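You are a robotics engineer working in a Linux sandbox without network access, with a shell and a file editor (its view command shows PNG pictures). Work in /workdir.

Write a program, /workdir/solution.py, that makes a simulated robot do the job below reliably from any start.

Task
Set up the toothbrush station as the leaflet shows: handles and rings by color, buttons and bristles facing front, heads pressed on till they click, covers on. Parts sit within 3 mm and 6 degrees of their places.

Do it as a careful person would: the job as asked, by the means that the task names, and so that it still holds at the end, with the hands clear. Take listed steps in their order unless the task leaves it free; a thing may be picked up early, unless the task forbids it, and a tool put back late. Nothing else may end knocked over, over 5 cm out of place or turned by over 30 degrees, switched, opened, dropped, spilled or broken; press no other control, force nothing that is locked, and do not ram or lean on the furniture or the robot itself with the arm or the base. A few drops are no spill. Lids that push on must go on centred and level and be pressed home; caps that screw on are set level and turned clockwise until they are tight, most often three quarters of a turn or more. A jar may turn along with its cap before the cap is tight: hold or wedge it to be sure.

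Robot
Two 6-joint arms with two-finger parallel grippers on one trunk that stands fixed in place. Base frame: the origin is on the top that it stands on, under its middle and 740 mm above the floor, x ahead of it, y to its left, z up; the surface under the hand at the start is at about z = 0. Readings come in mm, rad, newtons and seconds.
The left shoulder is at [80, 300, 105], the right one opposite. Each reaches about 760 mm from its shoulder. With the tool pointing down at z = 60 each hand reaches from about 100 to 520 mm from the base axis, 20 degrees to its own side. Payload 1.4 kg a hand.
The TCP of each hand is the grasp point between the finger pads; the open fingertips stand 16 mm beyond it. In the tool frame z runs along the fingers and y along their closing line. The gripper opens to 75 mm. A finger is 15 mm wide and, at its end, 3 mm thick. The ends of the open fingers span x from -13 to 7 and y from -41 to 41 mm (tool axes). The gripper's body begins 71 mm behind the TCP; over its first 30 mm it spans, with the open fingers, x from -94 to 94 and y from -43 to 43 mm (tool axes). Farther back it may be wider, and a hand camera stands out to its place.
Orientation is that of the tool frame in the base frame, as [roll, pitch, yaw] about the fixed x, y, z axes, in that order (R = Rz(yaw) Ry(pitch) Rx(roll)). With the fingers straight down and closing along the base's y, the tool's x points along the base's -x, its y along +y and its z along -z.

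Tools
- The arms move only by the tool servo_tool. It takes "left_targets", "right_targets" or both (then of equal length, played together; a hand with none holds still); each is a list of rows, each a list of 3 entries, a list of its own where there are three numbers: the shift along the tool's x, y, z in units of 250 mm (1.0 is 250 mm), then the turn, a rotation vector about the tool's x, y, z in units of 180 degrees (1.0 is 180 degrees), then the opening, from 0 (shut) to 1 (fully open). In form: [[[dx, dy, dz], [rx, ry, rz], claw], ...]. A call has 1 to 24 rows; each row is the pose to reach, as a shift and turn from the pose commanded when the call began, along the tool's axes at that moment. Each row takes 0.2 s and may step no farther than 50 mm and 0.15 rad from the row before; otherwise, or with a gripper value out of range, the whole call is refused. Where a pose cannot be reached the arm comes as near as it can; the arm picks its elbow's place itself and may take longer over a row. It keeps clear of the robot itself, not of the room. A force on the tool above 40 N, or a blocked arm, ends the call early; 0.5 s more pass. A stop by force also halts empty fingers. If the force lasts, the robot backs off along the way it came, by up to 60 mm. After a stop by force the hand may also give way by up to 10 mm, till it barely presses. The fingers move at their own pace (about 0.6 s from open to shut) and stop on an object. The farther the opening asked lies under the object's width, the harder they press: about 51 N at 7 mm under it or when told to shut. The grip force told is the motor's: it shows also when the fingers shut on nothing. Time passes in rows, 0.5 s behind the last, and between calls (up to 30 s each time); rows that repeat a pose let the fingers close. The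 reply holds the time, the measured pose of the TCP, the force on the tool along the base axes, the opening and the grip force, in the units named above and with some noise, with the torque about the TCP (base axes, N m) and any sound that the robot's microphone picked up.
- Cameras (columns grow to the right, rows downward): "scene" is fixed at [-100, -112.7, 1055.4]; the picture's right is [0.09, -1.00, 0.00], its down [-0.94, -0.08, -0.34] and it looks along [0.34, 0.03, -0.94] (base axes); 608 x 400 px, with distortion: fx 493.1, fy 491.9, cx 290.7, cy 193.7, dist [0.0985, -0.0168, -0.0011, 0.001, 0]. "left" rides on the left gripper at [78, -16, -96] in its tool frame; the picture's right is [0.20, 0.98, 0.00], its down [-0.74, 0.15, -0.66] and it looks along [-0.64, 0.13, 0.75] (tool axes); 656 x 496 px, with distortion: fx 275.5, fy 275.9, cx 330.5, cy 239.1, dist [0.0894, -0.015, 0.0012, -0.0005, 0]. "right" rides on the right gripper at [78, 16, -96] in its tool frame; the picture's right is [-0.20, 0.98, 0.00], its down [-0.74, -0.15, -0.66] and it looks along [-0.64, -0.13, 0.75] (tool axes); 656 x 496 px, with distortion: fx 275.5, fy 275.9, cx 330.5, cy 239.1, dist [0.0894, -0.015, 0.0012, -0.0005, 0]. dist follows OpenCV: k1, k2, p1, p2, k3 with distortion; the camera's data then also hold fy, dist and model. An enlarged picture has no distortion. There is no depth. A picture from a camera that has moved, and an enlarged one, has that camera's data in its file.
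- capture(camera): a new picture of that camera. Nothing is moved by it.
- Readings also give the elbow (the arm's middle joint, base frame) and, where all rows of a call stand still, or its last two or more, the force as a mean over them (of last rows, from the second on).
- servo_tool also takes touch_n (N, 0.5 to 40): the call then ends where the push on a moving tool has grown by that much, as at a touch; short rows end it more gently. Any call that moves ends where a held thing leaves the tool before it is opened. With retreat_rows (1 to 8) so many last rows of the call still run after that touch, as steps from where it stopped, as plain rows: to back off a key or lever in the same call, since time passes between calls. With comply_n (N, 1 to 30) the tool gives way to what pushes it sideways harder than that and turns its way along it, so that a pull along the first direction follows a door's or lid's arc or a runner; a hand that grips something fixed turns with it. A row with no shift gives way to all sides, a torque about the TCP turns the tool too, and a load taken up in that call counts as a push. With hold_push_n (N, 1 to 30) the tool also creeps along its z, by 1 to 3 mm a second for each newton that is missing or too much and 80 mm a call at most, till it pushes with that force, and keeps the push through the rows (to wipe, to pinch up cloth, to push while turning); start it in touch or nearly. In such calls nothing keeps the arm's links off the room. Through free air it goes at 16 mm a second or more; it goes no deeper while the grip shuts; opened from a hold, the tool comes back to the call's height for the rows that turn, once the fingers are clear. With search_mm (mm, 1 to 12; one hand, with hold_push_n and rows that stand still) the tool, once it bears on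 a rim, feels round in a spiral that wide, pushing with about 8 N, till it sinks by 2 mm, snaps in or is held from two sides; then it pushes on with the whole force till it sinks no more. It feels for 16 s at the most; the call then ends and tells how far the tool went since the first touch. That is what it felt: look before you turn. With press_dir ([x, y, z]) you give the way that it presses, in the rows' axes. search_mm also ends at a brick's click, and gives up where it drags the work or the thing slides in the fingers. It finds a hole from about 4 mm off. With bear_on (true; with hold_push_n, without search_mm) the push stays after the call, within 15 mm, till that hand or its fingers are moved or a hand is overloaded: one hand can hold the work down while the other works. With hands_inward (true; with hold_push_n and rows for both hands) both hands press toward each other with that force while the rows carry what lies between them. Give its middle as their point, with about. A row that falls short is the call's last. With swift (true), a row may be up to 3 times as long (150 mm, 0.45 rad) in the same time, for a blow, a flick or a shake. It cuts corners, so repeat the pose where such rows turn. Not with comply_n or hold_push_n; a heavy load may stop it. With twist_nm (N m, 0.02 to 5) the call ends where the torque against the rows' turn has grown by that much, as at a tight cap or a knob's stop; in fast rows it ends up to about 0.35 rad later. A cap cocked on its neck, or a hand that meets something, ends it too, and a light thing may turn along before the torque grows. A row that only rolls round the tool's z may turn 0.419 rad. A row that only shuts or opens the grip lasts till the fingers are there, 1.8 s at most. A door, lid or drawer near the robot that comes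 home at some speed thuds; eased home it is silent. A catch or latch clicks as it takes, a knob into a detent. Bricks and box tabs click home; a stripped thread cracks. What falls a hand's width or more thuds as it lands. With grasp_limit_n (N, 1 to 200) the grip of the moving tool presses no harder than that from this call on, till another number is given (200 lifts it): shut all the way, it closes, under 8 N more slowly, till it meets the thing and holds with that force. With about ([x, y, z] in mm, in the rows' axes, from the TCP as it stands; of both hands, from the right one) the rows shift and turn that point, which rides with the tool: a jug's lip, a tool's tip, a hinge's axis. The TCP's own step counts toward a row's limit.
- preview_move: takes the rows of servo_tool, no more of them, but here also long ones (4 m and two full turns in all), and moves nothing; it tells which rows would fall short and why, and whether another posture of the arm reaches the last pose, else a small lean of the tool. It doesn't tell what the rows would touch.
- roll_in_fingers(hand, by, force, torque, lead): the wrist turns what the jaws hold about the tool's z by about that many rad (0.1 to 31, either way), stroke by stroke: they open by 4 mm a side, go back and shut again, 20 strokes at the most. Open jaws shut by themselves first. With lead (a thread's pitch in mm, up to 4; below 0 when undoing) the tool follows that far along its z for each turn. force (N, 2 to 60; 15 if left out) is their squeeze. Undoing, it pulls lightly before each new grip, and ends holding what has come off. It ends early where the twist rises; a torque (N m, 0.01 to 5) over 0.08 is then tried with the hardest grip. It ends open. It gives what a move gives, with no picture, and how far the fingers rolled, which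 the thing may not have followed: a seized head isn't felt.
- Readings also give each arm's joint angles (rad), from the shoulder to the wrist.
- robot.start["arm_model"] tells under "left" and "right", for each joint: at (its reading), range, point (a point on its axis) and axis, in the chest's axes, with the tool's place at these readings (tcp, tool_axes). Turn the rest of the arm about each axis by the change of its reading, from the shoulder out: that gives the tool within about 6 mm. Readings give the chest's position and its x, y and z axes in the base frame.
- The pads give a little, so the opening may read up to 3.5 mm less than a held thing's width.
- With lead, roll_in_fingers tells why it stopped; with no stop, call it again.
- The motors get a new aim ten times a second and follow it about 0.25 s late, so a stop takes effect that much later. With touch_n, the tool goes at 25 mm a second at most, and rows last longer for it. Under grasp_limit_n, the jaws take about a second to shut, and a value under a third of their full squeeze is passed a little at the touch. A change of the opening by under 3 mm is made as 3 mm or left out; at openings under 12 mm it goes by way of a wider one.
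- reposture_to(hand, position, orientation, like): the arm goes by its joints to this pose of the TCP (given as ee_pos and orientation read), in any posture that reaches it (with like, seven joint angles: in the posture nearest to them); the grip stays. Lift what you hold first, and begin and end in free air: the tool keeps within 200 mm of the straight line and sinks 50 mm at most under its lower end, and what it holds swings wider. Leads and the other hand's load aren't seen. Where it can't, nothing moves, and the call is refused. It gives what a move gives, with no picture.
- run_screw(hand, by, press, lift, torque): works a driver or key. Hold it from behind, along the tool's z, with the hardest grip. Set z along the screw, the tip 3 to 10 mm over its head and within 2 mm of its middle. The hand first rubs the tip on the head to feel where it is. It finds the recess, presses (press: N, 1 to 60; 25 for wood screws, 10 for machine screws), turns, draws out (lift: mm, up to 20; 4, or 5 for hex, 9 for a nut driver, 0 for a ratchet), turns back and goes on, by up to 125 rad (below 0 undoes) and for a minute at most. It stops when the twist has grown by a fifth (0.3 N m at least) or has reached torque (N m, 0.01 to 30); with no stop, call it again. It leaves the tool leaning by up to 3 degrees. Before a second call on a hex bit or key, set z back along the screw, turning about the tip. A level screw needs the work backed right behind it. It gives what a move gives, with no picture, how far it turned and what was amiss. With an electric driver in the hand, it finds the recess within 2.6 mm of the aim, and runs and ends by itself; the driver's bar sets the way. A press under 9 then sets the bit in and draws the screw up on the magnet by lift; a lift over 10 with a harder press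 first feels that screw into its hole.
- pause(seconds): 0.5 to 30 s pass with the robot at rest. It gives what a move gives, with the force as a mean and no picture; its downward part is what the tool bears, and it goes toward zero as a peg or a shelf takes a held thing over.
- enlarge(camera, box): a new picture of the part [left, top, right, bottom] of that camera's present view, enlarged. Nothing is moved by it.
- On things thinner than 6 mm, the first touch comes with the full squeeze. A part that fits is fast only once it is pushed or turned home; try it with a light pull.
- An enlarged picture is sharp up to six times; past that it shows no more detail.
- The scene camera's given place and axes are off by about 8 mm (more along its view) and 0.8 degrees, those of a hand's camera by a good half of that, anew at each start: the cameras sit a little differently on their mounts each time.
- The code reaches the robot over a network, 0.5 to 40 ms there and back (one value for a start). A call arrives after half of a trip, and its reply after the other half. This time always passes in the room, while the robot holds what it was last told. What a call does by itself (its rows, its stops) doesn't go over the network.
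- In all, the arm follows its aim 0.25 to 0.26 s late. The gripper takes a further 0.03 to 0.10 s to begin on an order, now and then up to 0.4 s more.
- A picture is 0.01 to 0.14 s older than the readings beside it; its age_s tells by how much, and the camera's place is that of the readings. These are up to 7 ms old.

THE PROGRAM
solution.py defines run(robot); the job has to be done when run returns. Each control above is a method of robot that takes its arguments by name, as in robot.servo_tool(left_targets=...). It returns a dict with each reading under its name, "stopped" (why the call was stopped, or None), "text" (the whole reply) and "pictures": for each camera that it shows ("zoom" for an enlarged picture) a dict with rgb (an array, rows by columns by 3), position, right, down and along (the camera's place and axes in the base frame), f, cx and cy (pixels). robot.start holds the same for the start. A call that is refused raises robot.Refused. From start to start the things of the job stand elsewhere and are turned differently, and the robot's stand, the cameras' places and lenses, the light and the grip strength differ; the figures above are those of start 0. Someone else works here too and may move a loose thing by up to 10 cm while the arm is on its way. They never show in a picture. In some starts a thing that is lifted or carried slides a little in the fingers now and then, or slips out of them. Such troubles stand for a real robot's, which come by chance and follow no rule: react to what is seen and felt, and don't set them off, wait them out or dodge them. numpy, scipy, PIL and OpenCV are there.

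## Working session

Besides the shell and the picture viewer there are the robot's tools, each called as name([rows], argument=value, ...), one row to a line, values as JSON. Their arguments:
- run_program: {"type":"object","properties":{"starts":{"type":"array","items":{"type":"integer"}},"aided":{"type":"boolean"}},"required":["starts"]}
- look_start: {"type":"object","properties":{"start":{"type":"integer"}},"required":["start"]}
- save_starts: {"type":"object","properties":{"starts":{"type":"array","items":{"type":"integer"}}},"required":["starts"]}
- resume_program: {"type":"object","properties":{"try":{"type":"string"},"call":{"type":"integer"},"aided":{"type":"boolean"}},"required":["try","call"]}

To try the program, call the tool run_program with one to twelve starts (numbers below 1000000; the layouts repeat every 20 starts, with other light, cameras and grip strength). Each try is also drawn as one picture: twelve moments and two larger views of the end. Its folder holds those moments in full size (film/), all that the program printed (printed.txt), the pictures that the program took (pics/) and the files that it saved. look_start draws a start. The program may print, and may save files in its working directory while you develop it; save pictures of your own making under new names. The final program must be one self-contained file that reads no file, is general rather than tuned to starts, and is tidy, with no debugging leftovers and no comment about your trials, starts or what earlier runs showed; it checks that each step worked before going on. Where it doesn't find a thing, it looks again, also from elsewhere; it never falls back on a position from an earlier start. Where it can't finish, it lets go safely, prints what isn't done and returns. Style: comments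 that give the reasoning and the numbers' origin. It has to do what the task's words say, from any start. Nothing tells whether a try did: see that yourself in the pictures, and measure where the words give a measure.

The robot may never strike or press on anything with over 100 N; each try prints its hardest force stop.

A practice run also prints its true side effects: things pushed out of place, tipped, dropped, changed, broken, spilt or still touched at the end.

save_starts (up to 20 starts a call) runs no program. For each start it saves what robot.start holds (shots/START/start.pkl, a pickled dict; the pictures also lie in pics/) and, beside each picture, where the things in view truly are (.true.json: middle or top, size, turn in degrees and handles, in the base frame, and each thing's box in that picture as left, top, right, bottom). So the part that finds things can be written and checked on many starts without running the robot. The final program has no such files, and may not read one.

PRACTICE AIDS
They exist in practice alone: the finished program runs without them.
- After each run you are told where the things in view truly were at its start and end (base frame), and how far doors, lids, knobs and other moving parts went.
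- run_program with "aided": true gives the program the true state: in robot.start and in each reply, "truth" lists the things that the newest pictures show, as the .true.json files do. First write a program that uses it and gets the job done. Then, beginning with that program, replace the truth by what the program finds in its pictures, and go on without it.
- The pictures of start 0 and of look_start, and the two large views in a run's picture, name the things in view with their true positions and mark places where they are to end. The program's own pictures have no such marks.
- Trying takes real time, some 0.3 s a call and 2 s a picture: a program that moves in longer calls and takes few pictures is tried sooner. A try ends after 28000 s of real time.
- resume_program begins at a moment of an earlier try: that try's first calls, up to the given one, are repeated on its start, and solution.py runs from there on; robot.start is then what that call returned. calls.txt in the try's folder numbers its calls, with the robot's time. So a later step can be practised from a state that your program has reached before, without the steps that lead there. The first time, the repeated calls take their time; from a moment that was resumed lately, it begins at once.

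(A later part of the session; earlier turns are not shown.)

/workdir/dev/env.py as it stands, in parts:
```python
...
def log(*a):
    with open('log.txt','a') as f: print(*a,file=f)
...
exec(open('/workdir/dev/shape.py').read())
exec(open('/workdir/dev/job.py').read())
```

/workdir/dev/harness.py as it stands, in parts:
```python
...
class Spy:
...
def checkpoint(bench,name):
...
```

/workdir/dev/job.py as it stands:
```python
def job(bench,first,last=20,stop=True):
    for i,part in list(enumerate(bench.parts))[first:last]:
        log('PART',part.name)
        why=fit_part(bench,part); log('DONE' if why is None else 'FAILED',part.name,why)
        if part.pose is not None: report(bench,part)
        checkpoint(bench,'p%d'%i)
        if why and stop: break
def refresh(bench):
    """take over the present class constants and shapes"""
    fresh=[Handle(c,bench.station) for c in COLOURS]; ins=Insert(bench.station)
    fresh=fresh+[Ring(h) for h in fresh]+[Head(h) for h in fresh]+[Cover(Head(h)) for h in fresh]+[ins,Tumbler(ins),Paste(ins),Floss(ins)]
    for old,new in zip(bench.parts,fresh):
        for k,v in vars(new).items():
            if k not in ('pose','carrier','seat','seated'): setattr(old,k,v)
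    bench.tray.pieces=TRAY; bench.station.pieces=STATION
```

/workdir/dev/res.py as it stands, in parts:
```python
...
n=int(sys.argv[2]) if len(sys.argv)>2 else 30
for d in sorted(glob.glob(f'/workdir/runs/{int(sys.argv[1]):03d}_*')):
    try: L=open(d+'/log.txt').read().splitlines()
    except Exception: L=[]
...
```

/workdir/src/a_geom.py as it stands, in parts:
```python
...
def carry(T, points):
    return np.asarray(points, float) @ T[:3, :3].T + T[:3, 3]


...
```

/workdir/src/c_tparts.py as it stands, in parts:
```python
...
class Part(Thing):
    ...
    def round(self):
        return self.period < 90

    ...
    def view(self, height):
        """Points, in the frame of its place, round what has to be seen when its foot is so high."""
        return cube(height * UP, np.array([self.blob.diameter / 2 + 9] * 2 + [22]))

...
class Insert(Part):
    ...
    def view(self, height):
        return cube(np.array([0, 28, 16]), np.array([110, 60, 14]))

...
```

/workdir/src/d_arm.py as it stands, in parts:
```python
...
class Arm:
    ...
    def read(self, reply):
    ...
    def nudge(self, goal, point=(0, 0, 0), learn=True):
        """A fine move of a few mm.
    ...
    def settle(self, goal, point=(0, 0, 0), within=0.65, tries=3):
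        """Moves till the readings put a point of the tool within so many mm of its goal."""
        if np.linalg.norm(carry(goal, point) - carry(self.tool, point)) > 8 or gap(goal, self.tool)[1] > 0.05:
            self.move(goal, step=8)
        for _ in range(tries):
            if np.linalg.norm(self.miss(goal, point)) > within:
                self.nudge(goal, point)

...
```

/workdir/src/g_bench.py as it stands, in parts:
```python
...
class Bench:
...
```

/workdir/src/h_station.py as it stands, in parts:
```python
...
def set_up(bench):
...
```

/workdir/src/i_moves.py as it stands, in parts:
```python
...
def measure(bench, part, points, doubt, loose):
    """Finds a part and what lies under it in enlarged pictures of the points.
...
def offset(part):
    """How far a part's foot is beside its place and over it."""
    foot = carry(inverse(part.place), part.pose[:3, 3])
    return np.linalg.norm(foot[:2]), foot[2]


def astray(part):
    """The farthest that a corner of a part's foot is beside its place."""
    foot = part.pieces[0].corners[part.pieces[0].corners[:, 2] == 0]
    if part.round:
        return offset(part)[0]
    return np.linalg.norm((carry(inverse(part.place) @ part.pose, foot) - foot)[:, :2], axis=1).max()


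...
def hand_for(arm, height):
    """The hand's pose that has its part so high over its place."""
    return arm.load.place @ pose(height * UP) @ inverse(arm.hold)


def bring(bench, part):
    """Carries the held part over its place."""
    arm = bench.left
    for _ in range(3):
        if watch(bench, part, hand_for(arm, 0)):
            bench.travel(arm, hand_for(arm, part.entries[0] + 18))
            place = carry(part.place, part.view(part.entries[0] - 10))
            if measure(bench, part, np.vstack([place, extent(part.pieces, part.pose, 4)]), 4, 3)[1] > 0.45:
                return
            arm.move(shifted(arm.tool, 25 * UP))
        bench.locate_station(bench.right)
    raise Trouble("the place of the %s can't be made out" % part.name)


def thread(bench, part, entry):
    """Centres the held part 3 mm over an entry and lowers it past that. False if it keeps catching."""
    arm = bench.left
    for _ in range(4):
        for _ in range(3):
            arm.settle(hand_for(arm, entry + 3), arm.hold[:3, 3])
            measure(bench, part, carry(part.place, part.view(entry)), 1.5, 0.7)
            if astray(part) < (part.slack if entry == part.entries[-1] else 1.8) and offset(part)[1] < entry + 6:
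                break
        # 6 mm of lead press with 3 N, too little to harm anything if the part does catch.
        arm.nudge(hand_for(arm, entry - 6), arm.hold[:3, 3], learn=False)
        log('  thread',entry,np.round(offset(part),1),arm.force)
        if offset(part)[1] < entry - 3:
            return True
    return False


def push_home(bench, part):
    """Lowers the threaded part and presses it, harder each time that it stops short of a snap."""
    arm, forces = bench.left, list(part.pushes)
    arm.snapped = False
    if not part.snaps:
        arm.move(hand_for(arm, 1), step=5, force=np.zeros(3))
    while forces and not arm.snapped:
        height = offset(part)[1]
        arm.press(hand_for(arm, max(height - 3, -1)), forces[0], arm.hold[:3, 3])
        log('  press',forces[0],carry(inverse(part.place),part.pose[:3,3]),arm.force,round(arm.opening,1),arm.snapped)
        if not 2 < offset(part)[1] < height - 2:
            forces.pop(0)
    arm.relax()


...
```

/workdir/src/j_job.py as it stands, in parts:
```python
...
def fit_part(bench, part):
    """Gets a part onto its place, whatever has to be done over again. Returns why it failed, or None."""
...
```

View /workdir/v/a.png

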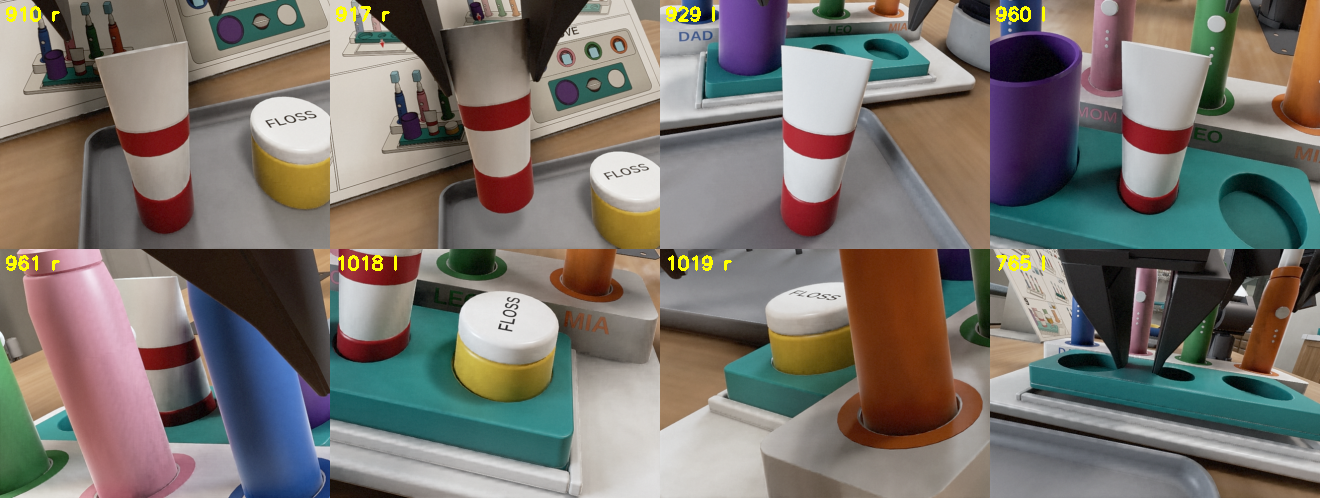

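```bash
cd /workdir && python3 - <<'E'
p='src/i_moves.py'; s=open(p).read()
old=s[s.index("        # 6 mm of lead press with 3 N"):s.index("def push_home")]
new='''        # Caught on a rim, it is slid on to the middle and drops in as it passes. 6 mm of lead press with 3 N.
        for _ in range(3):
            arm.nudge(hand_for(arm, entry - 6), arm.hold[:3, 3], learn=False)
            log('  thread',entry,np.round(offset(part),1),arm.force)
            if offset(part)[1] < entry - 3:
                return True
            measure(bench, part, carry(part.place, part.view(entry)), 1.5, 1)
            if astray(part) > 3.5:
                break
    return False


'''
s=s.replace(old,new).replace('''    arm = bench.left
    for _ in range(4):
        for _ in range(3):
            arm.settle(hand_for(arm, entry + 3)''','''    arm = bench.left
    for _ in range(3):
        for _ in range(3):
            arm.settle(hand_for(arm, entry + 3)''')
open(p,'w').write(s)
p='src/j_job.py'; s=open(p).read()
open(p,'w').write(s)
p='dev/job.py'; s=open(p).read()
s=s.replace("""        log('PART',part.name)
""","""        log('PART',part.name)
        if isinstance(part.carrier,Part) and not part.carrier.seated: log('SKIPPED',part.name); continue
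""").replace("why=fit_part(bench,part);","why=fit_part(bench,part);")
open(p,'w').write(s)
E
cat > solution.py <<'E'
exec(open('/workdir/dev/env.py').read())
@guarded
def run(robot):
    bench=Bench(Spy(robot)); set_up(bench); checkpoint(bench,'setup')
    job(bench,0,stop=False)
E
df -h /workdir | tail -1; du -sh runs
```

```text
/dev/vda        252G  3.1G   79G   4% /
1.7G	runs
```

run_program(starts=[1,2,3,4,5,6,7,8,9,10,11,13], aided=true)

```text
start 1: the program ran to its end; ended at 1098 s after 886 calls; force stops 0; side effects: none; picture: runs/028_start1/film.png
truly, at the start (base frame, mm): toothbrush station middle [275.0, -80.0, 18.0], turned -16.0 degrees; drip insert middle [235.0, -459.0, 12.0], turned -82.0 degrees; rinsing tumbler middle [320.0, -529.0, 40.0], turned 113.0 degrees; travel toothpaste middle [320.0, -376.0, 47.0], turned -82.0 degrees; floss pot middle [309.0, -437.0, 21.0], turned 26.0 degrees; blue brush handle middle [403.0, 160.0, 74.0], turned -90.0 degrees; blue name ring middle [282.0, 220.0, 9.0], turned -90.0 degrees; bristle cover middle [212.0, 283.0, 19.0], turned 11.0 degrees; pink brush handle middle [403.0, 280.0, 74.0], turned -90.0 degrees; pink name ring middle [276.0, 107.0, 9.0], turned -73.0 degrees; bristle cover middle [225.0, 220.0, 19.0], turned -90.0 degrees; green brush handle middle [403.0, 100.0, 74.0], turned -90.0 degrees; green name ring middle [282.0, 280.0, 9.0], turned -90.0 degrees; bristle cover middle [225.0, 160.0, 19.0], turned -90.0 degrees; orange brush handle middle [403.0, 220.0, 74.0], turned -90.0 degrees; orange name ring middle [288.0, 175.0, 9.0], turned 151.0 degrees
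truly, at the end (base frame, mm): toothbrush station middle [214.0, -20.0, 18.0], turned 179.0 degrees; drip insert middle [215.0, 9.0, 20.0], turned 179.0 degrees; rinsing tumbler middle [270.0, 7.0, 52.0], turned 153.0 degrees; travel toothpaste middle [209.0, 10.0, 59.0], turned -2.0 degrees; floss pot middle [156.0, 11.0, 33.0], turned 84.0 degrees; blue brush handle middle [309.0, -60.0, 82.0], turned 178.0 degrees; blue name ring middle [309.0, -60.0, 129.0], turned -162.0 degrees; bristle cover middle [213.0, 283.0, 19.0], turned 11.0 degrees; pink brush handle middle [245.0, -59.0, 82.0], turned 178.0 degrees; pink name ring middle [245.0, -59.0, 129.0], turned -149.0 degrees; bristle cover middle [182.0, -55.0, 188.0], turned 178.0 degrees; green brush handle middle [181.0, -57.0, 82.0], turned 178.0 degrees; green name ring middle [180.0, -57.0, 129.0], turned 177.0 degrees; bristle cover middle [309.0, -57.0, 188.0], turned 179.0 degrees; orange brush handle middle [117.0, -56.0, 82.0], turned 178.0 degrees; orange name ring middle [117.0, -55.0, 129.0], turned 85.0 degrees

start 2: the program ran to its end; ended at 484 s after 412 calls; force stops 0; side effects: tb ring blue is still touched; picture: runs/028_start2/film.png
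truly, at the start (base frame, mm): toothbrush station middle [303.0, -217.0, 18.0], turned -91.0 degrees; drip insert middle [236.0, -555.0, 12.0], turned -82.0 degrees; rinsing tumbler middle [341.0, -608.0, 40.0], turned -82.0 degrees; travel toothpaste middle [323.0, -473.0, 47.0], turned -82.0 degrees; floss pot middle [332.0, -538.0, 21.0], turned -82.0 degrees; blue brush handle middle [401.0, 65.0, 74.0], turned -88.0 degrees; blue name ring middle [279.0, 122.0, 9.0], turned -88.0 degrees; bristle cover middle [220.0, 180.0, 19.0], turned -88.0 degrees; pink brush handle middle [398.0, 185.0, 74.0], turned -88.0 degrees; pink name ring middle [282.0, 2.0, 9.0], turned -88.0 degrees; bristle cover middle [206.0, 128.0, 19.0], turned 37.0 degrees; green brush handle middle [403.0, 5.0, 74.0], turned -88.0 degrees; green name ring middle [266.0, 164.0, 9.0], turned 104.0 degrees; bristle cover middle [223.0, 80.0, 19.0], turned -124.0 degrees; orange brush handle middle [400.0, 125.0, 74.0], turned -88.0 degrees; orange name ring middle [280.0, 62.0, 9.0], turned -88.0 degrees
truly, at the end (base frame, mm): toothbrush station middle [226.0, -109.0, 18.0], turned 179.0 degrees; drip insert middle [236.0, -555.0, 12.0], turned -82.0 degrees; rinsing tumbler middle [341.0, -608.0, 40.0], turned -82.0 degrees; travel toothpaste middle [323.0, -473.0, 47.0], turned -82.0 degrees; floss pot middle [332.0, -538.0, 21.0], turned -82.0 degrees; blue brush handle middle [322.0, -149.0, 82.0], turned 170.0 degrees; blue name ring middle [308.0, -125.0, 173.0], turned -109.0 degrees; bristle cover middle [220.0, 180.0, 19.0], turned -88.0 degrees; pink brush handle middle [258.0, -148.0, 82.0], turned 178.0 degrees; pink name ring middle [282.0, 2.0, 9.0], turned -88.0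 degrees; bristle cover middle [206.0, 128.0, 19.0], turned 37.0 degrees; green brush handle middle [194.0, -148.0, 82.0], turned 180.0 degrees; green name ring middle [266.0, 164.0, 9.0], turned 104.0 degrees; bristle cover middle [223.0, 79.0, 19.0], turned -124.0 degrees; orange brush handle middle [130.0, -146.0, 82.0], turned 179.0 degrees; orange name ring middle [281.0, 62.0, 9.0], turned -88.0 degrees

start 3: the program ran to its end; ended at 2872 s after 2608 calls; force stops 0; side effects: none; picture: runs/028_start3/film.png
truly, at the start (base frame, mm): toothbrush station middle [292.0, -64.0, 18.0], turned 164.0 degrees; drip insert middle [232.0, -452.0, 12.0], turned -95.0 degrees; rinsing tumbler middle [323.0, -526.0, 40.0], turned -95.0 degrees; travel toothpaste middle [335.0, -391.0, 47.0], turned -95.0 degrees; floss pot middle [329.0, -457.0, 21.0], turned -95.0 degrees; blue brush handle middle [403.0, 160.0, 74.0], turned -90.0 degrees; blue name ring middle [282.0, 220.0, 9.0], turned -90.0 degrees; bristle cover middle [227.0, 295.0, 19.0], turned -26.0 degrees; pink brush handle middle [403.0, 280.0, 74.0], turned -90.0 degrees; pink name ring middle [282.0, 100.0, 9.0], turned -90.0 degrees; bristle cover middle [244.0, 213.0, 19.0], turned 129.0 degrees; green brush handle middle [403.0, 100.0, 74.0], turned -90.0 degrees; green name ring middle [270.0, 291.0, 9.0], turned 34.0 degrees; bristle cover middle [225.0, 160.0, 19.0], turned -90.0 degrees; orange brush handle middle [403.0, 220.0, 74.0], turned -90.0 degrees; orange name ring middle [282.0, 160.0, 9.0], turned -90.0 degrees
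truly, at the end (base frame, mm): toothbrush station middle [210.0, -20.0, 18.0], turned -179.0 degrees; drip insert middle [210.0, 8.0, 20.0], turned -179.0 degrees; rinsing tumbler middle [298.0, 134.0, 40.0], turned 13.0 degrees; travel toothpaste middle [317.0, 201.0, 47.0], turned -2.0 degrees; floss pot middle [150.0, 6.0, 33.0], turned -93.0 degrees; blue brush handle middle [306.0, -57.0, 82.0], turned -180.0 degrees; blue name ring middle [285.0, 218.0, 9.0], turned -90.0 degrees; bristle cover middle [115.0, -57.0, 188.0], turned -179.0 degrees; pink brush handle middle [242.0, -58.0, 82.0], turned -180.0 degrees; pink name ring middle [242.0, -58.0, 129.0], turned -132.0 degrees; bristle cover middle [242.0, -53.0, 188.0], turned 1.0 degrees; green brush handle middle [178.0, -59.0, 82.0], turned -180.0 degrees; green name ring middle [179.0, -59.0, 129.0], turned -137.0 degrees; bristle cover middle [307.0, -53.0, 188.0], turned 180.0 degrees; orange brush handle middle [115.0, -60.0, 82.0], turned -180.0 degrees; orange name ring middle [115.0, -60.0, 129.0], turned -154.0 degrees

start 4: the program ran to its end; ended at 428 s after 382 calls; force stops 0; side effects: tb ring blue is still touched; picture: runs/028_start4/film.png
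truly, at the start (base frame, mm): toothbrush station middle [282.0, -116.0, 18.0], turned -120.0 degrees; drip insert middle [231.0, -459.0, 12.0], turned -86.0 degrees; rinsing tumbler middle [332.0, -518.0, 40.0], turned -86.0 degrees; travel toothpaste middle [322.0, -382.0, 47.0], turned -86.0 degrees; floss pot middle [327.0, -448.0, 21.0], turned -86.0 degrees; blue brush handle middle [403.0, 160.0, 74.0], turned -90.0 degrees; blue name ring middle [282.0, 220.0, 9.0], turned -90.0 degrees; bristle cover middle [225.0, 280.0, 19.0], turned -90.0 degrees; pink brush handle middle [403.0, 280.0, 74.0], turned -90.0 degrees; pink name ring middle [282.0, 100.0, 9.0], turned -90.0 degrees; bristle cover middle [225.0, 220.0, 19.0], turned -90.0 degrees; green brush handle middle [403.0, 100.0, 74.0], turned -90.0 degrees; green name ring middle [270.0, 282.0, 9.0], turned 138.0 degrees; bristle cover middle [225.0, 160.0, 19.0], turned -90.0 degrees; orange brush handle middle [403.0, 220.0, 74.0], turned -90.0 degrees; orange name ring middle [282.0, 160.0, 9.0], turned -90.0 degrees
truly, at the end (base frame, mm): toothbrush station middle [214.0, -20.0, 18.0], turned -179.0 degrees; drip insert middle [231.0, -459.0, 12.0], turned -86.0 degrees; rinsing tumbler middle [332.0, -518.0, 40.0], turned -86.0 degrees; travel toothpaste middle [322.0, -382.0, 47.0], turned -86.0 degrees; floss pot middle [327.0, -448.0, 21.0], turned -86.0 degrees; blue brush handle middle [313.0, -58.0, 82.0], turned -180.0 degrees; blue name ring middle [317.0, -61.0, 138.0], turned -162.0 degrees; bristle cover middle [226.0, 280.0, 19.0], turned -90.0 degrees; pink brush handle middle [247.0, -57.0, 82.0], turned 180.0 degrees; pink name ring middle [283.0, 100.0, 9.0], turned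 -90.0 degrees; bristle cover middle [226.0, 220.0, 19.0], turned -90.0 degrees; green brush handle middle [183.0, -58.0, 82.0], turned 180.0 degrees; green name ring middle [271.0, 282.0, 9.0], turned 138.0 degrees; bristle cover middle [226.0, 160.0, 19.0], turned -90.0 degrees; orange brush handle middle [119.0, -58.0, 82.0], turned -178.0 degrees; orange name ring middle [283.0, 160.0, 9.0], turned -90.0 degrees
/workdir/src/b_vision.py:297: RuntimeWarning: invalid value encountered in divide
  slope /= scale[:, None]
/workdir/src/b_vision.py:304: RuntimeWarning: divide by zero encountered in divide
  misses.append(((found - pixels) * normals).sum(1) / scale)
/workdir/src/b_vision.py:306: RuntimeWarning: divide by zero encountered in divide
  weights.append(weight / (0.25 + 1.0 / scale) ** 2)
/workdir/src/b_vision.py:304: RuntimeWarning: invalid value encountered in divide
  misses.append(((found - pixels) * normals).sum(1) / scale)
 normals = picture.outline(thing, piece, things) if usable else ((), ())
                      ~~~~~~~~~~~~~~~^^^^^^^^^^^^^^^^^^^^^^
  File "/workdir/src/b_vision.py", line 199, in outline
    count = int(np.clip(run[-1] * self.focal[0] / 3, 16, 600))
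ValueError: cannot convert float NaN to integer

start 5: the program ran to its end; ended at 1195 s after 1142 calls; force stops 0; side effects: tb ring green is still touched; picture: runs/028_start5/film.png
truly, at the start (base frame, mm): toothbrush station middle [306.0, -85.0, 18.0], turned 103.0 degrees; drip insert middle [239.0, -412.0, 12.0], turned -105.0 degrees; rinsing tumbler middle [294.0, -491.0, 40.0], turned 62.0 degrees; travel toothpaste middle [351.0, -370.0, 47.0], turned -105.0 degrees; floss pot middle [334.0, -434.0, 21.0], turned -105.0 degrees; blue brush handle middle [403.0, 210.0, 74.0], turned -90.0 degrees; blue name ring middle [282.0, 270.0, 9.0], turned -90.0 degrees; bristle cover middle [225.0, 330.0, 19.0], turned -90.0 degrees; pink brush handle middle [403.0, 330.0, 74.0], turned -90.0 degrees; pink name ring middle [290.0, 159.0, 9.0], turned -128.0 degrees; bristle cover middle [225.0, 270.0, 19.0], turned -90.0 degrees; green brush handle middle [403.0, 150.0, 74.0], turned -90.0 degrees; green name ring middle [282.0, 330.0, 9.0], turned -90.0 degrees; bristle cover middle [225.0, 210.0, 19.0], turned -90.0 degrees; orange brush handle middle [403.0, 270.0, 74.0], turned -90.0 degrees; orange name ring middle [282.0, 210.0, 9.0], turned -90.0 degrees
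truly, at the end (base frame, mm): toothbrush station middle [213.0, 30.0, 18.0], turned 178.0 degrees; drip insert middle [239.0, -412.0, 12.0], turned -105.0 degrees; rinsing tumbler middle [294.0, -491.0, 40.0], turned 62.0 degrees; travel toothpaste middle [351.0, -370.0, 47.0], turned -105.0 degrees; floss pot middle [334.0, -434.0, 21.0], turned -105.0 degrees; blue brush handle middle [308.0, -11.0, 82.0], turned 176.0 degrees; blue name ring middle [377.0, 292.0, 9.0], turned -100.0 degrees; bristle cover middle [230.0, 330.0, 19.0], turned -91.0 degrees; pink brush handle middle [244.0, -9.0, 82.0], turned 178.0 degrees; pink name ring middle [297.0, 137.0, 9.0], turned -170.0 degrees; bristle cover middle [230.0, 270.0, 19.0], turned -91.0 degrees; green brush handle middle [182.0, -11.0, 82.0], turned 177.0 degrees; green name ring middle [185.0, -16.0, 141.0], turned 99.0 degrees; bristle cover middle [226.0, 204.0, 15.0], turned -84.0 degrees; orange brush handle middle [117.0, -5.0, 82.0], turned 178.0 degrees; orange name ring middle [286.0, 209.0, 9.0], turned -91.0 degrees
  s = (x.conj() * x).real
/workdir/src/i_moves.py:257: RuntimeWarning: overflow encountered in matmul
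  right.correction = pictures[1].pose @ inverse(before) @ right.correction
/workdir/src/i_moves.py:257: RuntimeWarning: invalid value encountered in matmul
  right.correction = pictures[1].pose @ inverse(before) @ right.correction
 pictures.append(right.look(points))
                    ~~~~~~~~~~^^^^^^^^
  File "<string>", line 37, in _saving_look
  File "/workdir/src/d_arm.py", line 244, in look
    box = [int(v) for v in np.r_[middle - half, middle + half]]
           ~~~^^^
ValueError: cannot convert float NaN to integer

start 6: the program ran to its end; ended at 600 s after 554 calls; force stops 0; side effects: tb ring green is still touched; picture: runs/028_start6/film.png
truly, at the start (base frame, mm): toothbrush station middle [277.0, -86.0, 18.0], turned -78.0 degrees; drip insert middle [236.0, -399.0, 12.0], turned -93.0 degrees; rinsing tumbler middle [330.0, -469.0, 40.0], turned -93.0 degrees; travel toothpaste middle [336.0, -333.0, 47.0], turned -93.0 degrees; floss pot middle [333.0, -399.0, 21.0], turned -93.0 degrees; blue brush handle middle [403.0, 210.0, 74.0], turned -90.0 degrees; blue name ring middle [282.0, 270.0, 9.0], turned -90.0 degrees; bristle cover middle [225.0, 330.0, 19.0], turned -90.0 degrees; pink brush handle middle [403.0, 330.0, 74.0], turned -90.0 degrees; pink name ring middle [282.0, 150.0, 9.0], turned -90.0 degrees; bristle cover middle [225.0, 270.0, 19.0], turned -90.0 degrees; green brush handle middle [403.0, 150.0, 74.0], turned -90.0 degrees; green name ring middle [270.0, 340.0, 9.0], turned 147.0 degrees; bristle cover middle [211.0, 195.0, 19.0], turned -116.0 degrees; orange brush handle middle [403.0, 270.0, 74.0], turned -90.0 degrees; orange name ring middle [282.0, 210.0, 9.0], turned -90.0 degrees
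truly, at the end (base frame, mm): toothbrush station middle [223.0, 31.0, 18.0], turned 177.0 degrees; drip insert middle [236.0, -399.0, 12.0], turned -93.0 degrees; rinsing tumbler middle [330.0, -469.0, 40.0], turned -93.0 degrees; travel toothpaste middle [336.0, -333.0, 47.0], turned -93.0 degrees; floss pot middle [333.0, -399.0, 21.0], turned -93.0 degrees; blue brush handle middle [317.0, -12.0, 82.0], turned 178.0 degrees; blue name ring middle [318.0, -13.0, 129.0], turned 153.0 degrees; bristle cover middle [226.0, 330.0, 19.0], turned -90.0 degrees; pink brush handle middle [253.0, -9.0, 82.0], turned 178.0 degrees; pink name ring middle [253.0, -9.0, 129.0], turned -142.0 degrees; bristle cover middle [226.0, 270.0, 19.0], turned -90.0 degrees; green brush handle middle [189.0, -6.0, 82.0], turned 176.0 degrees; green name ring middle [190.0, -7.0, 142.0], turned -45.0 degrees; bristle cover middle [212.0, 195.0, 19.0], turned -117.0 degrees; orange brush handle middle [125.0, -2.0, 82.0], turned 177.0 degrees; orange name ring middle [283.0, 210.0, 9.0], turned -90.0 degrees
  s = (x.conj() * x).real
/workdir/src/i_moves.py:257: RuntimeWarning: overflow encountered in matmul
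  right.correction = pictures[1].pose @ inverse(before) @ right.correction
/workdir/src/i_moves.py:257: RuntimeWarning: invalid value encountered in matmul
  right.correction = pictures[1].pose @ inverse(before) @ right.correction
 pictures.append(right.look(points))
                    ~~~~~~~~~~^^^^^^^^
  File "<string>", line 37, in _saving_look
  File "/workdir/src/d_arm.py", line 244, in look
    box = [int(v) for v in np.r_[middle - half, middle + half]]
           ~~~^^^
ValueError: cannot convert float NaN to integer

start 7: the program ran to its end; ended at 1196 s after 971 calls; force stops 0; side effects: none; picture: runs/028_start7/film.png
truly, at the start (base frame, mm): toothbrush station middle [267.0, -64.0, 18.0], turned -175.0 degrees; drip insert middle [233.0, -441.0, 12.0], turned -90.0 degrees; rinsing tumbler middle [330.0, -507.0, 40.0], turned -90.0 degrees; travel toothpaste middle [331.0, -371.0, 47.0], turned -90.0 degrees; floss pot middle [330.0, -437.0, 21.0], turned -90.0 degrees; blue brush handle middle [403.0, 160.0, 74.0], turned -90.0 degrees; blue name ring middle [282.0, 220.0, 9.0], turned -90.0 degrees; bristle cover middle [218.0, 298.0, 19.0], turned 98.0 degrees; pink brush handle middle [403.0, 280.0, 74.0], turned -90.0 degrees; pink name ring middle [282.0, 100.0, 9.0], turned -90.0 degrees; bristle cover middle [225.0, 220.0, 19.0], turned -90.0 degrees; green brush handle middle [403.0, 100.0, 74.0], turned -90.0 degrees; green name ring middle [282.0, 280.0, 9.0], turned -90.0 degrees; bristle cover middle [216.0, 145.0, 19.0], turned 100.0 degrees; orange brush handle middle [403.0, 220.0, 74.0], turned -90.0 degrees; orange name ring middle [282.0, 160.0, 9.0], turned -90.0 degrees
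truly, at the end (base frame, mm): toothbrush station middle [220.0, -16.0, 18.0], turned 177.0 degrees; drip insert middle [221.0, 14.0, 20.0], turned 177.0 degrees; rinsing tumbler middle [275.0, 12.0, 52.0], turned -55.0 degrees; travel toothpaste middle [215.0, 15.0, 59.0], turned 174.0 degrees; floss pot middle [160.0, 16.0, 33.0], turned -74.0 degrees; blue brush handle middle [314.0, -59.0, 82.0], turned 178.0 degrees; blue name ring middle [315.0, -59.0, 129.0], turned -165.0 degrees; bristle cover middle [218.0, 298.0, 19.0], turned 98.0 degrees; pink brush handle middle [250.0, -55.0, 82.0], turned 178.0 degrees; pink name ring middle [250.0, -56.0, 129.0], turned -155.0 degrees; bristle cover middle [249.0, -52.0, 188.0], turned 176.0 degrees; green brush handle middle [186.0, -53.0, 82.0], turned 177.0 degrees; green name ring middle [186.0, -52.0, 129.0], turned 168.0 degrees; bristle cover middle [316.0, -56.0, 188.0], turned -4.0 degrees; orange brush handle middle [122.0, -49.0, 82.0], turned 177.0 degrees; orange name ring middle [121.0, -49.0, 129.0], turned -172.0 degrees

start 8: the program ran to its end; ended at 70 s after 63 calls; force stops 0; side effects: none; picture: runs/028_start8/film.png
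truly, at the start (base frame, mm): toothbrush station middle [293.0, -147.0, 18.0], turned -76.0 degrees; drip insert middle [239.0, -423.0, 12.0], turned -94.0 degrees; rinsing tumbler middle [332.0, -495.0, 40.0], turned -94.0 degrees; travel toothpaste middle [340.0, -359.0, 47.0], turned -94.0 degrees; floss pot middle [336.0, -425.0, 21.0], turned -94.0 degrees; blue brush handle middle [403.0, 160.0, 74.0], turned -90.0 degrees; blue name ring middle [282.0, 220.0, 9.0], turned -90.0 degrees; bristle cover middle [225.0, 280.0, 19.0], turned -90.0 degrees; pink brush handle middle [403.0, 280.0, 74.0], turned -90.0 degrees; pink name ring middle [282.0, 100.0, 9.0], turned -90.0 degrees; bristle cover middle [225.0, 220.0, 19.0], turned -90.0 degrees; green brush handle middle [403.0, 100.0, 74.0], turned -90.0 degrees; green name ring middle [274.0, 298.0, 9.0], turned -157.0 degrees; bristle cover middle [225.0, 160.0, 19.0], turned -90.0 degrees; orange brush handle middle [403.0, 220.0, 74.0], turned -90.0 degrees; orange name ring middle [269.0, 174.0, 9.0], turned -172.0 degrees
truly, at the end (base frame, mm): toothbrush station middle [293.0, -147.0, 18.0], turned -76.0 degrees; drip insert middle [239.0, -423.0, 12.0], turned -94.0 degrees; rinsing tumbler middle [332.0, -495.0, 40.0], turned -94.0 degrees; travel toothpaste middle [340.0, -359.0, 47.0], turned -94.0 degrees; floss pot middle [336.0, -425.0, 21.0], turned -94.0 degrees; blue brush handle middle [403.0, 160.0, 74.0], turned -90.0 degrees; blue name ring middle [282.0, 220.0, 9.0], turned -90.0 degrees; bristle cover middle [225.0, 280.0, 19.0], turned -90.0 degrees; pink brush handle middle [403.0, 280.0, 74.0], turned -90.0 degrees; pink name ring middle [282.0, 100.0, 9.0], turned -90.0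 degrees; bristle cover middle [225.0, 220.0, 19.0], turned -90.0 degrees; green brush handle middle [403.0, 100.0, 74.0], turned -90.0 degrees; green name ring middle [274.0, 298.0, 9.0], turned -157.0 degrees; bristle cover middle [225.0, 160.0, 19.0], turned -90.0 degrees; orange brush handle middle [403.0, 220.0, 74.0], turned -90.0 degrees; orange name ring middle [269.0, 174.0, 9.0], turned -172.0 degrees
                    ~~~~~~^^^^^^^
  File "/workdir/src/h_station.py", line 134, in set_up
    survey_brushes(bench)
    ~~~~~~~~~~~~~~^^^^^^^
  File "/workdir/src/h_station.py", line 15, in survey_brushes
    raise Trouble("the handles can't be found")
<run_path>.Trouble: the handles can't be found

start 9: the program ran to its end; ended at 1201 s after 972 calls; force stops 0; side effects: none; picture: runs/028_start9/film.png
truly, at the start (base frame, mm): toothbrush station middle [246.0, -135.0, 18.0], turned -83.0 degrees; drip insert middle [232.0, -427.0, 12.0], turned -89.0 degrees; rinsing tumbler middle [330.0, -492.0, 40.0], turned -89.0 degrees; travel toothpaste middle [329.0, -356.0, 47.0], turned -89.0 degrees; floss pot middle [230.0, -563.0, 17.0], turned -31.0 degrees; blue brush handle middle [403.0, 160.0, 74.0], turned -90.0 degrees; blue name ring middle [282.0, 220.0, 9.0], turned -90.0 degrees; bristle cover middle [225.0, 280.0, 19.0], turned -90.0 degrees; pink brush handle middle [403.0, 280.0, 74.0], turned -90.0 degrees; pink name ring middle [282.0, 100.0, 9.0], turned -90.0 degrees; bristle cover middle [225.0, 220.0, 19.0], turned -90.0 degrees; green brush handle middle [403.0, 100.0, 74.0], turned -90.0 degrees; green name ring middle [282.0, 280.0, 9.0], turned -90.0 degrees; bristle cover middle [227.0, 174.0, 19.0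], turned 0.0 degrees; orange brush handle middle [403.0, 220.0, 74.0], turned -90.0 degrees; orange name ring middle [282.0, 160.0, 9.0], turned -90.0 degrees
truly, at the end (base frame, mm): toothbrush station middle [212.0, -20.0, 18.0], turned 179.0 degrees; drip insert middle [213.0, 10.0, 20.0], turned 179.0 degrees; rinsing tumbler middle [268.0, 9.0, 52.0], turned -43.0 degrees; travel toothpaste middle [207.0, 11.0, 59.0], turned -1.0 degrees; floss pot middle [153.0, 12.0, 33.0], turned 13.0 degrees; blue brush handle middle [307.0, -59.0, 82.0], turned 178.0 degrees; blue name ring middle [308.0, -58.0, 129.0], turned -162.0 degrees; bristle cover middle [115.0, -54.0, 188.0], turned 179.0 degrees; pink brush handle middle [244.0, -58.0, 82.0], turned 179.0 degrees; pink name ring middle [244.0, -58.0, 129.0], turned -88.0 degrees; bristle cover middle [180.0, -54.0, 188.0], turned 179.0 degrees; green brush handle middle [179.0, -57.0, 82.0], turned 179.0 degrees; green name ring middle [179.0, -57.0, 129.0], turned 170.0 degrees; bristle cover middle [244.0, -54.0, 188.0], turned -2.0 degrees; orange brush handle middle [115.0, -57.0, 82.0], turned 179.0 degrees; orange name ring middle [115.0, -57.0, 129.0], turned -152.0 degrees

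start 10: the program ran to its end; ended at 2140 s after 2017 calls; force stops 0; side effects: tb cover is still touched; picture: runs/028_start10/film.png
truly, at the start (base frame, mm): toothbrush station middle [275.0, -107.0, 18.0], turned 153.0 degrees; drip insert middle [245.0, -436.0, 12.0], turned 97.0 degrees; rinsing tumbler middle [334.0, -502.0, 40.0], turned -89.0 degrees; travel toothpaste middle [331.0, -366.0, 47.0], turned -89.0 degrees; floss pot middle [332.0, -432.0, 21.0], turned -89.0 degrees; blue brush handle middle [401.0, 169.0, 74.0], turned -90.0 degrees; blue name ring middle [280.0, 228.0, 9.0], turned -90.0 degrees; bristle cover middle [223.0, 288.0, 19.0], turned -90.0 degrees; pink brush handle middle [401.0, 289.0, 74.0], turned -90.0 degrees; pink name ring middle [271.0, 118.0, 9.0], turned -81.0 degrees; bristle cover middle [223.0, 228.0, 19.0], turned -90.0 degrees; green brush handle middle [401.0, 109.0, 74.0], turned -90.0 degrees; green name ring middle [280.0, 288.0, 9.0], turned -90.0 degrees; bristle cover middle [223.0, 168.0, 19.0], turned -90.0 degrees; orange brush handle middle [401.0, 229.0, 74.0], turned -90.0 degrees; orange name ring middle [280.0, 168.0, 9.0], turned -90.0 degrees
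truly, at the end (base frame, mm): toothbrush station middle [210.0, -17.0, 18.0], turned -177.0 degrees; drip insert middle [245.0, -436.0, 12.0], turned 97.0 degrees; rinsing tumbler middle [334.0, -502.0, 40.0], turned -89.0 degrees; travel toothpaste middle [331.0, -366.0, 47.0], turned -89.0 degrees; floss pot middle [332.0, -432.0, 21.0], turned -89.0 degrees; blue brush handle middle [309.0, -49.0, 82.0], turned -177.0 degrees; blue name ring middle [309.0, -48.0, 129.0], turned -152.0 degrees; bristle cover middle [229.0, 287.0, 19.0], turned -90.0 degrees; pink brush handle middle [244.0, -53.0, 82.0], turned -178.0 degrees; pink name ring middle [244.0, -52.0, 129.0], turned -159.0 degrees; bristle cover middle [229.0, 227.0, 19.0], turned -90.0 degrees; green brush handle middle [180.0, -56.0, 82.0], turned 176.0 degrees; green name ring middle [180.0, -56.0, 129.0], turned 175.0 degrees; bristle cover middle [309.0, -45.0, 219.0], turned -178.0 degrees; orange brush handle middle [117.0, -60.0, 82.0], turned -179.0 degrees; orange name ring middle [117.0, -60.0, 129.0], turned -152.0 degrees
  s = (x.conj() * x).real
/workdir/src/a_geom.py:39: RuntimeWarning: overflow encountered in matmul
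  return pose(-T[:3, :3].T @ T[:3, 3], T[:3, :3].T)
/workdir/src/b_vision.py:104: RuntimeWarning: invalid value encountered in add
  x, y = (x * gain + 2 * p1 * x * y + p2 * (r2 + 2 * x * x),
/workdir/src/b_vision.py:105: RuntimeWarning: invalid value encountered in add
  y * gain + p1 * (r2 + 2 * y * y) + 2 * p2 * x * y)
 pictures.append(right.look(points))
                    ~~~~~~~~~~^^^^^^^^
  File "<string>", line 37, in _saving_look
  File "/workdir/src/d_arm.py", line 244, in look
    box = [int(v) for v in np.r_[middle - half, middle + half]]
           ~~~^^^
ValueError: cannot convert float NaN to integer

start 11: the program ran to its end; ended at 2119 s after 1791 calls; force stops 0; side effects: none; picture: runs/028_start11/film.png
truly, at the start (base frame, mm): toothbrush station middle [213.0, -154.0, 18.0], turned -90.0 degrees; drip insert middle [189.0, -454.0, 12.0], turned -87.0 degrees; rinsing tumbler middle [265.0, -531.0, 40.0], turned 21.0 degrees; travel toothpaste middle [281.0, -378.0, 47.0], turned -87.0 degrees; floss pot middle [285.0, -444.0, 21.0], turned -87.0 degrees; blue brush handle middle [353.0, 160.0, 74.0], turned -90.0 degrees; blue name ring middle [231.0, 236.0, 9.0], turned -3.0 degrees; bristle cover middle [175.0, 280.0, 19.0], turned -90.0 degrees; pink brush handle middle [353.0, 280.0, 74.0], turned -90.0 degrees; pink name ring middle [232.0, 100.0, 9.0], turned -90.0 degrees; bristle cover middle [175.0, 220.0, 19.0], turned -90.0 degrees; green brush handle middle [353.0, 100.0, 74.0], turned -90.0 degrees; green name ring middle [234.0, 294.0, 9.0], turned -134.0 degrees; bristle cover middle [175.0, 160.0, 19.0], turned -90.0 degrees; orange brush handle middle [353.0, 220.0, 74.0], turned -90.0 degrees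; orange name ring middle [220.0, 172.0, 9.0], turned 105.0 degrees
truly, at the end (base frame, mm): toothbrush station middle [229.0, -21.0, 18.0], turned 180.0 degrees; drip insert middle [230.0, 7.0, 20.0], turned 180.0 degrees; rinsing tumbler middle [285.0, 7.0, 52.0], turned 101.0 degrees; travel toothpaste middle [224.0, 7.0, 59.0], turned -6.0 degrees; floss pot middle [169.0, 7.0, 33.0], turned -15.0 degrees; blue brush handle middle [325.0, -59.0, 82.0], turned 180.0 degrees; blue name ring middle [324.0, -58.0, 129.0], turned -125.0 degrees; bristle cover middle [134.0, -54.0, 188.0], turned -180.0 degrees; pink brush handle middle [260.0, -59.0, 82.0], turned 179.0 degrees; pink name ring middle [387.0, -42.0, 5.0], turned -148.0 degrees; bristle cover middle [196.0, -54.0, 188.0], turned -179.0 degrees; green brush handle middle [196.0, -58.0, 82.0], turned 180.0 degrees; green name ring middle [197.0, -59.0, 129.0], turned 72.0 degrees; bristle cover middle [325.0, -54.0, 188.0], turned -180.0 degrees; orange brush handle middle [133.0, -58.0, 82.0], turned 179.0 degrees; orange name ring middle [133.0, -59.0, 129.0], turned 19.0 degrees

start 13: the program ran to its end; ended at 943 s after 819 calls; force stops 0; side effects: none; picture: runs/028_start13/film.png
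truly, at the start (base frame, mm): toothbrush station middle [198.0, -27.0, 18.0], turned -76.0 degrees; drip insert middle [183.0, -363.0, 12.0], turned -83.0 degrees; rinsing tumbler middle [287.0, -417.0, 40.0], turned -83.0 degrees; floss pot middle [278.0, -347.0, 21.0], turned -83.0 degrees; blue brush handle middle [353.0, 260.0, 74.0], turned -90.0 degrees; blue name ring middle [232.0, 320.0, 9.0], turned -90.0 degrees; bristle cover middle [175.0, 380.0, 19.0], turned -90.0 degrees; pink brush handle middle [353.0, 380.0, 74.0], turned -90.0 degrees; pink name ring middle [232.0, 200.0, 9.0], turned -90.0 degrees; bristle cover middle [175.0, 320.0, 19.0], turned -90.0 degrees; green brush handle middle [353.0, 200.0, 74.0], turned -90.0 degrees; green name ring middle [223.0, 371.0, 9.0], turned -138.0 degrees; bristle cover middle [175.0, 260.0, 19.0], turned -90.0 degrees; orange brush handle middle [353.0, 320.0, 74.0], turned -90.0 degrees; orange name ring middle [232.0, 260.0, 9.0], turned -90.0 degrees; bristle cover middle [175.0, 200.0, 19.0], turned -90.0 degrees
truly, at the end (base frame, mm): toothbrush station middle [217.0, 74.0, 18.0], turned 180.0 degrees; drip insert middle [183.0, -363.0, 12.0], turned -83.0 degrees; rinsing tumbler middle [287.0, -417.0, 40.0], turned -83.0 degrees; travel toothpaste middle [270.0, -282.0, 47.0], turned -83.0 degrees; floss pot middle [278.0, -347.0, 21.0], turned -83.0 degrees; blue brush handle middle [312.0, 36.0, 82.0], turned 179.0 degrees; blue name ring middle [312.0, 36.0, 129.0], turned 137.0 degrees; bristle cover middle [175.0, 379.0, 19.0], turned -90.0 degrees; pink brush handle middle [248.0, 36.0, 82.0], turned -180.0 degrees; pink name ring middle [249.0, 36.0, 129.0], turned -98.0 degrees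; bristle cover middle [177.0, 319.0, 19.0], turned -90.0 degrees; green brush handle middle [184.0, 36.0, 82.0], turned 179.0 degrees; green name ring middle [184.0, 37.0, 129.0], turned 84.0 degrees; bristle cover middle [312.0, 40.0, 188.0], turned -180.0 degrees; orange brush handle middle [120.0, 36.0, 82.0], turned 178.0 degrees; orange name ring middle [119.0, 37.0, 129.0], turned 150.0 degrees
```

```bash
cd /workdir
cat > dev/sum.py <<'E'
#!/usr/bin/env python3
# compact summary: sum.py RUN [START..]
import sys,glob,re,itertools
ds=sorted(glob.glob(f'/workdir/runs/{int(sys.argv[1]):03d}_*'),key=lambda d:int(d.split('start')[1]))
for d in ds:
    if len(sys.argv)>2 and d.split('start')[1] not in sys.argv[2:]: continue
    try: L=open(d+'/log.txt').read().splitlines()
    except Exception: continue
    out=[];last=0;part='setup'
    for l in L:
        l=re.sub(r'\s+',' ',l).strip()
        if l.startswith('PART'): part=l[5:].replace(' of the','').replace(' brush','')
        m=re.match(r'CHECKPOINT (\S+) call (\d+)',l)
        if m:
            n=int(m[2]); 
            if n-last>(120 if part in('setup','drip insert') else 75): out.append(f'[{part} {n-last}c]')
            last=n
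        if re.match('TROUBLE|STOP|FAILED|SKIPPED|gone|\w*Error|\S*Trouble',l):
            out.append(re.sub(r'the |of |brush ','',l).replace('TROUBLE ','')[:70])
    res=[]
    for k,g in itertools.groupby(out,key=lambda s:re.sub(r'\d+$','',s)):
        g=list(g); res.append(g[0]+(f' x{len(g)}' if len(g)>1 else ''))
    print('==',d.split('/')[-1],'done',sum(l.startswith('DONE') for l in L),'calls',last,'|',' ; '.join(res)[:900])
E
python3 dev/sum.py 28
```

```text
== 028_start1 done 19 calls 886 | cover orange can't be gripped where it stands 644 x7 ; FAILED cover orange cover orange can't be gripped where it stands
== 028_start2 done 4 calls 412 | blue ring doesn't go onto its place 412 ; there is no free place for blue ring 412 x6 ; FAILED blue ring there is no free place for blue ring ; [blue ring 131c] ; there is no free place for blue ring 412 x7 ; FAILED pink ring there is no free place for blue ring ; there is no free place for blue ring 412 x7 ; FAILED green ring there is no free place for blue ring ; there is no free place for blue ring 412 x7 ; FAILED orange ring there is no free place for blue ring ; there is no free place for blue ring 412 x7 ; FAILED head blue there is no free place for blue ring ; there is no free place for blue ring 412 x7 ; FAILED head pink there is no free place for blue ring ; there is no free place for blue ring 412 x7 ; FAILED head green there is no free place for blue ring ; there is no free place for blue ring 412 x7 ; FAILED head orange there is no free place for blue ring ; SKIPPED cover blu
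== 028_start3 done 17 calls 2608 | blue ring isn't where it was 226 x7 ; FAILED blue ring blue ring isn't where it was ; pink ring doesn't sit right 307 ; drip insert isn't where it was 772 x2 ; tumbler doesn't go onto its place 982 x7 ; FAILED tumbler tumbler doesn't go onto its place ; [tumbler 926c] ; toothpaste doesn't go onto its place 1883 x7 ; FAILED toothpaste toothpaste doesn't go onto its place ; [toothpaste 805c]
== 028_start4 done 4 calls 237 | ValueError: cannot convert float NaN to integer
== 028_start5 done 4 calls 969 | blue handle can't be reached from this side 107 ; pink handle isn't where it was 152 ; orange handle isn't where it was 242 ; blue ring doesn't go onto its place 527 ; blue ring isn't where it was 539 ; station can't be found 564 ; blue ring can't be gripped where it stands 573 x4 ; FAILED blue ring blue ring can't be gripped where it stands ; [blue ring 268c] ; pink ring doesn't go onto its place 794 ; station can't be found 822 x6 ; FAILED pink ring station can't be found ; [pink ring 396c] ; ValueError: cannot convert float NaN to integer
== 028_start6 done 6 calls 409 | [blue ring 119c] ; ValueError: cannot convert float NaN to integer
== 028_start7 done 19 calls 971 | pink ring isn't where it was 266 ; left arm can't reach [252. -51. 240.] 599 ; cover orange can't be gripped where it stands 707 x7 ; FAILED cover orange cover orange can't be gripped where it stands ; [toothpaste 91c]
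== 028_start8 done 0 calls 0 | <run_path>.Trouble: handles can't be found
== 028_start9 done 20 calls 972 | pink ring can't be reached from this side 280
== 028_start10 done 9 calls 1842 | blue ring doesn't go onto its place 477 ; [blue ring 364c] ; pink ring has left its place 785 ; pink ring can't be found 810 x6 ; FAILED pink ring pink ring can't be found ; [pink ring 310c] ; orange ring has left its place 1036 ; orange ring can't be found 1065 x6 ; FAILED orange ring orange ring can't be found ; [orange ring 239c] ; [head blue 170c] ; station can't be found 1405 ; head pink isn't where it was 1415 ; station can't be found 1439 x5 ; FAILED head pink station can't be found ; [head pink 175c] ; head green doesn't go onto its place 1663 ; [head green 246c] ; ValueError: cannot convert float NaN to integer
== 028_start11 done 19 calls 1791 | orange handle isn't where it was 208 ; orange handle doesn't go onto its place 257 ; [orange handle 95c] ; pink ring isn't where it was 373 ; pink ring can't be reached from this side 380 ; pink ring can't be gripped where it stands 380 x5 ; FAILED pink ring pink ring can't be gripped where it stands ; orange ring isn't where it was 428 x3 ; tumbler doesn't go onto its place 1094 x4 ; [tumbler 632c] ; [toothpaste 126c] ; [floss 90c]
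== 028_start13 done 14 calls 819 | [setup 124c] ; pink ring can't be reached from this side 314 ; [orange ring 95c] ; cover pink isn't where it was 729 ; cover green isn't where it was 770 ; STOP call 776 left out reach [185.83 305.43 82.94] [ 0.3 -1.2 0. ] ; left arm was stopped on its way: out reach 776 ; cover green can't be reached from this side 779 ; cover green can't be gripped where it stands 779 x4 ; FAILED cover green cover green can't be gripped where it stands ; cover orange isn't where it was 782 ; STOP call 784 left out reach [178.18 258.75 108. ] [ 0.3 -0.7 0.7] ; left arm was stopped on its way: out reach 784 ; cover orange can't be gripped where it stands 808 x5 ; FAILED cover orange cover orange can't be gripped where it stands ; drip insert can't be gripped where it stands 819 x7 ; FAILED drip insert drip insert can't be gripped where it stands ; SKIPPED tumbler ; SKIPPED toothpaste ; SKIPPED floss/workdir/dev/sum.py:18: SyntaxWarning: invalid escape sequence '\w'
  if re.match('TROUBLE|STOP|FAILED|SKIPPED|gone|\w*Error|\S*Trouble',l):
```

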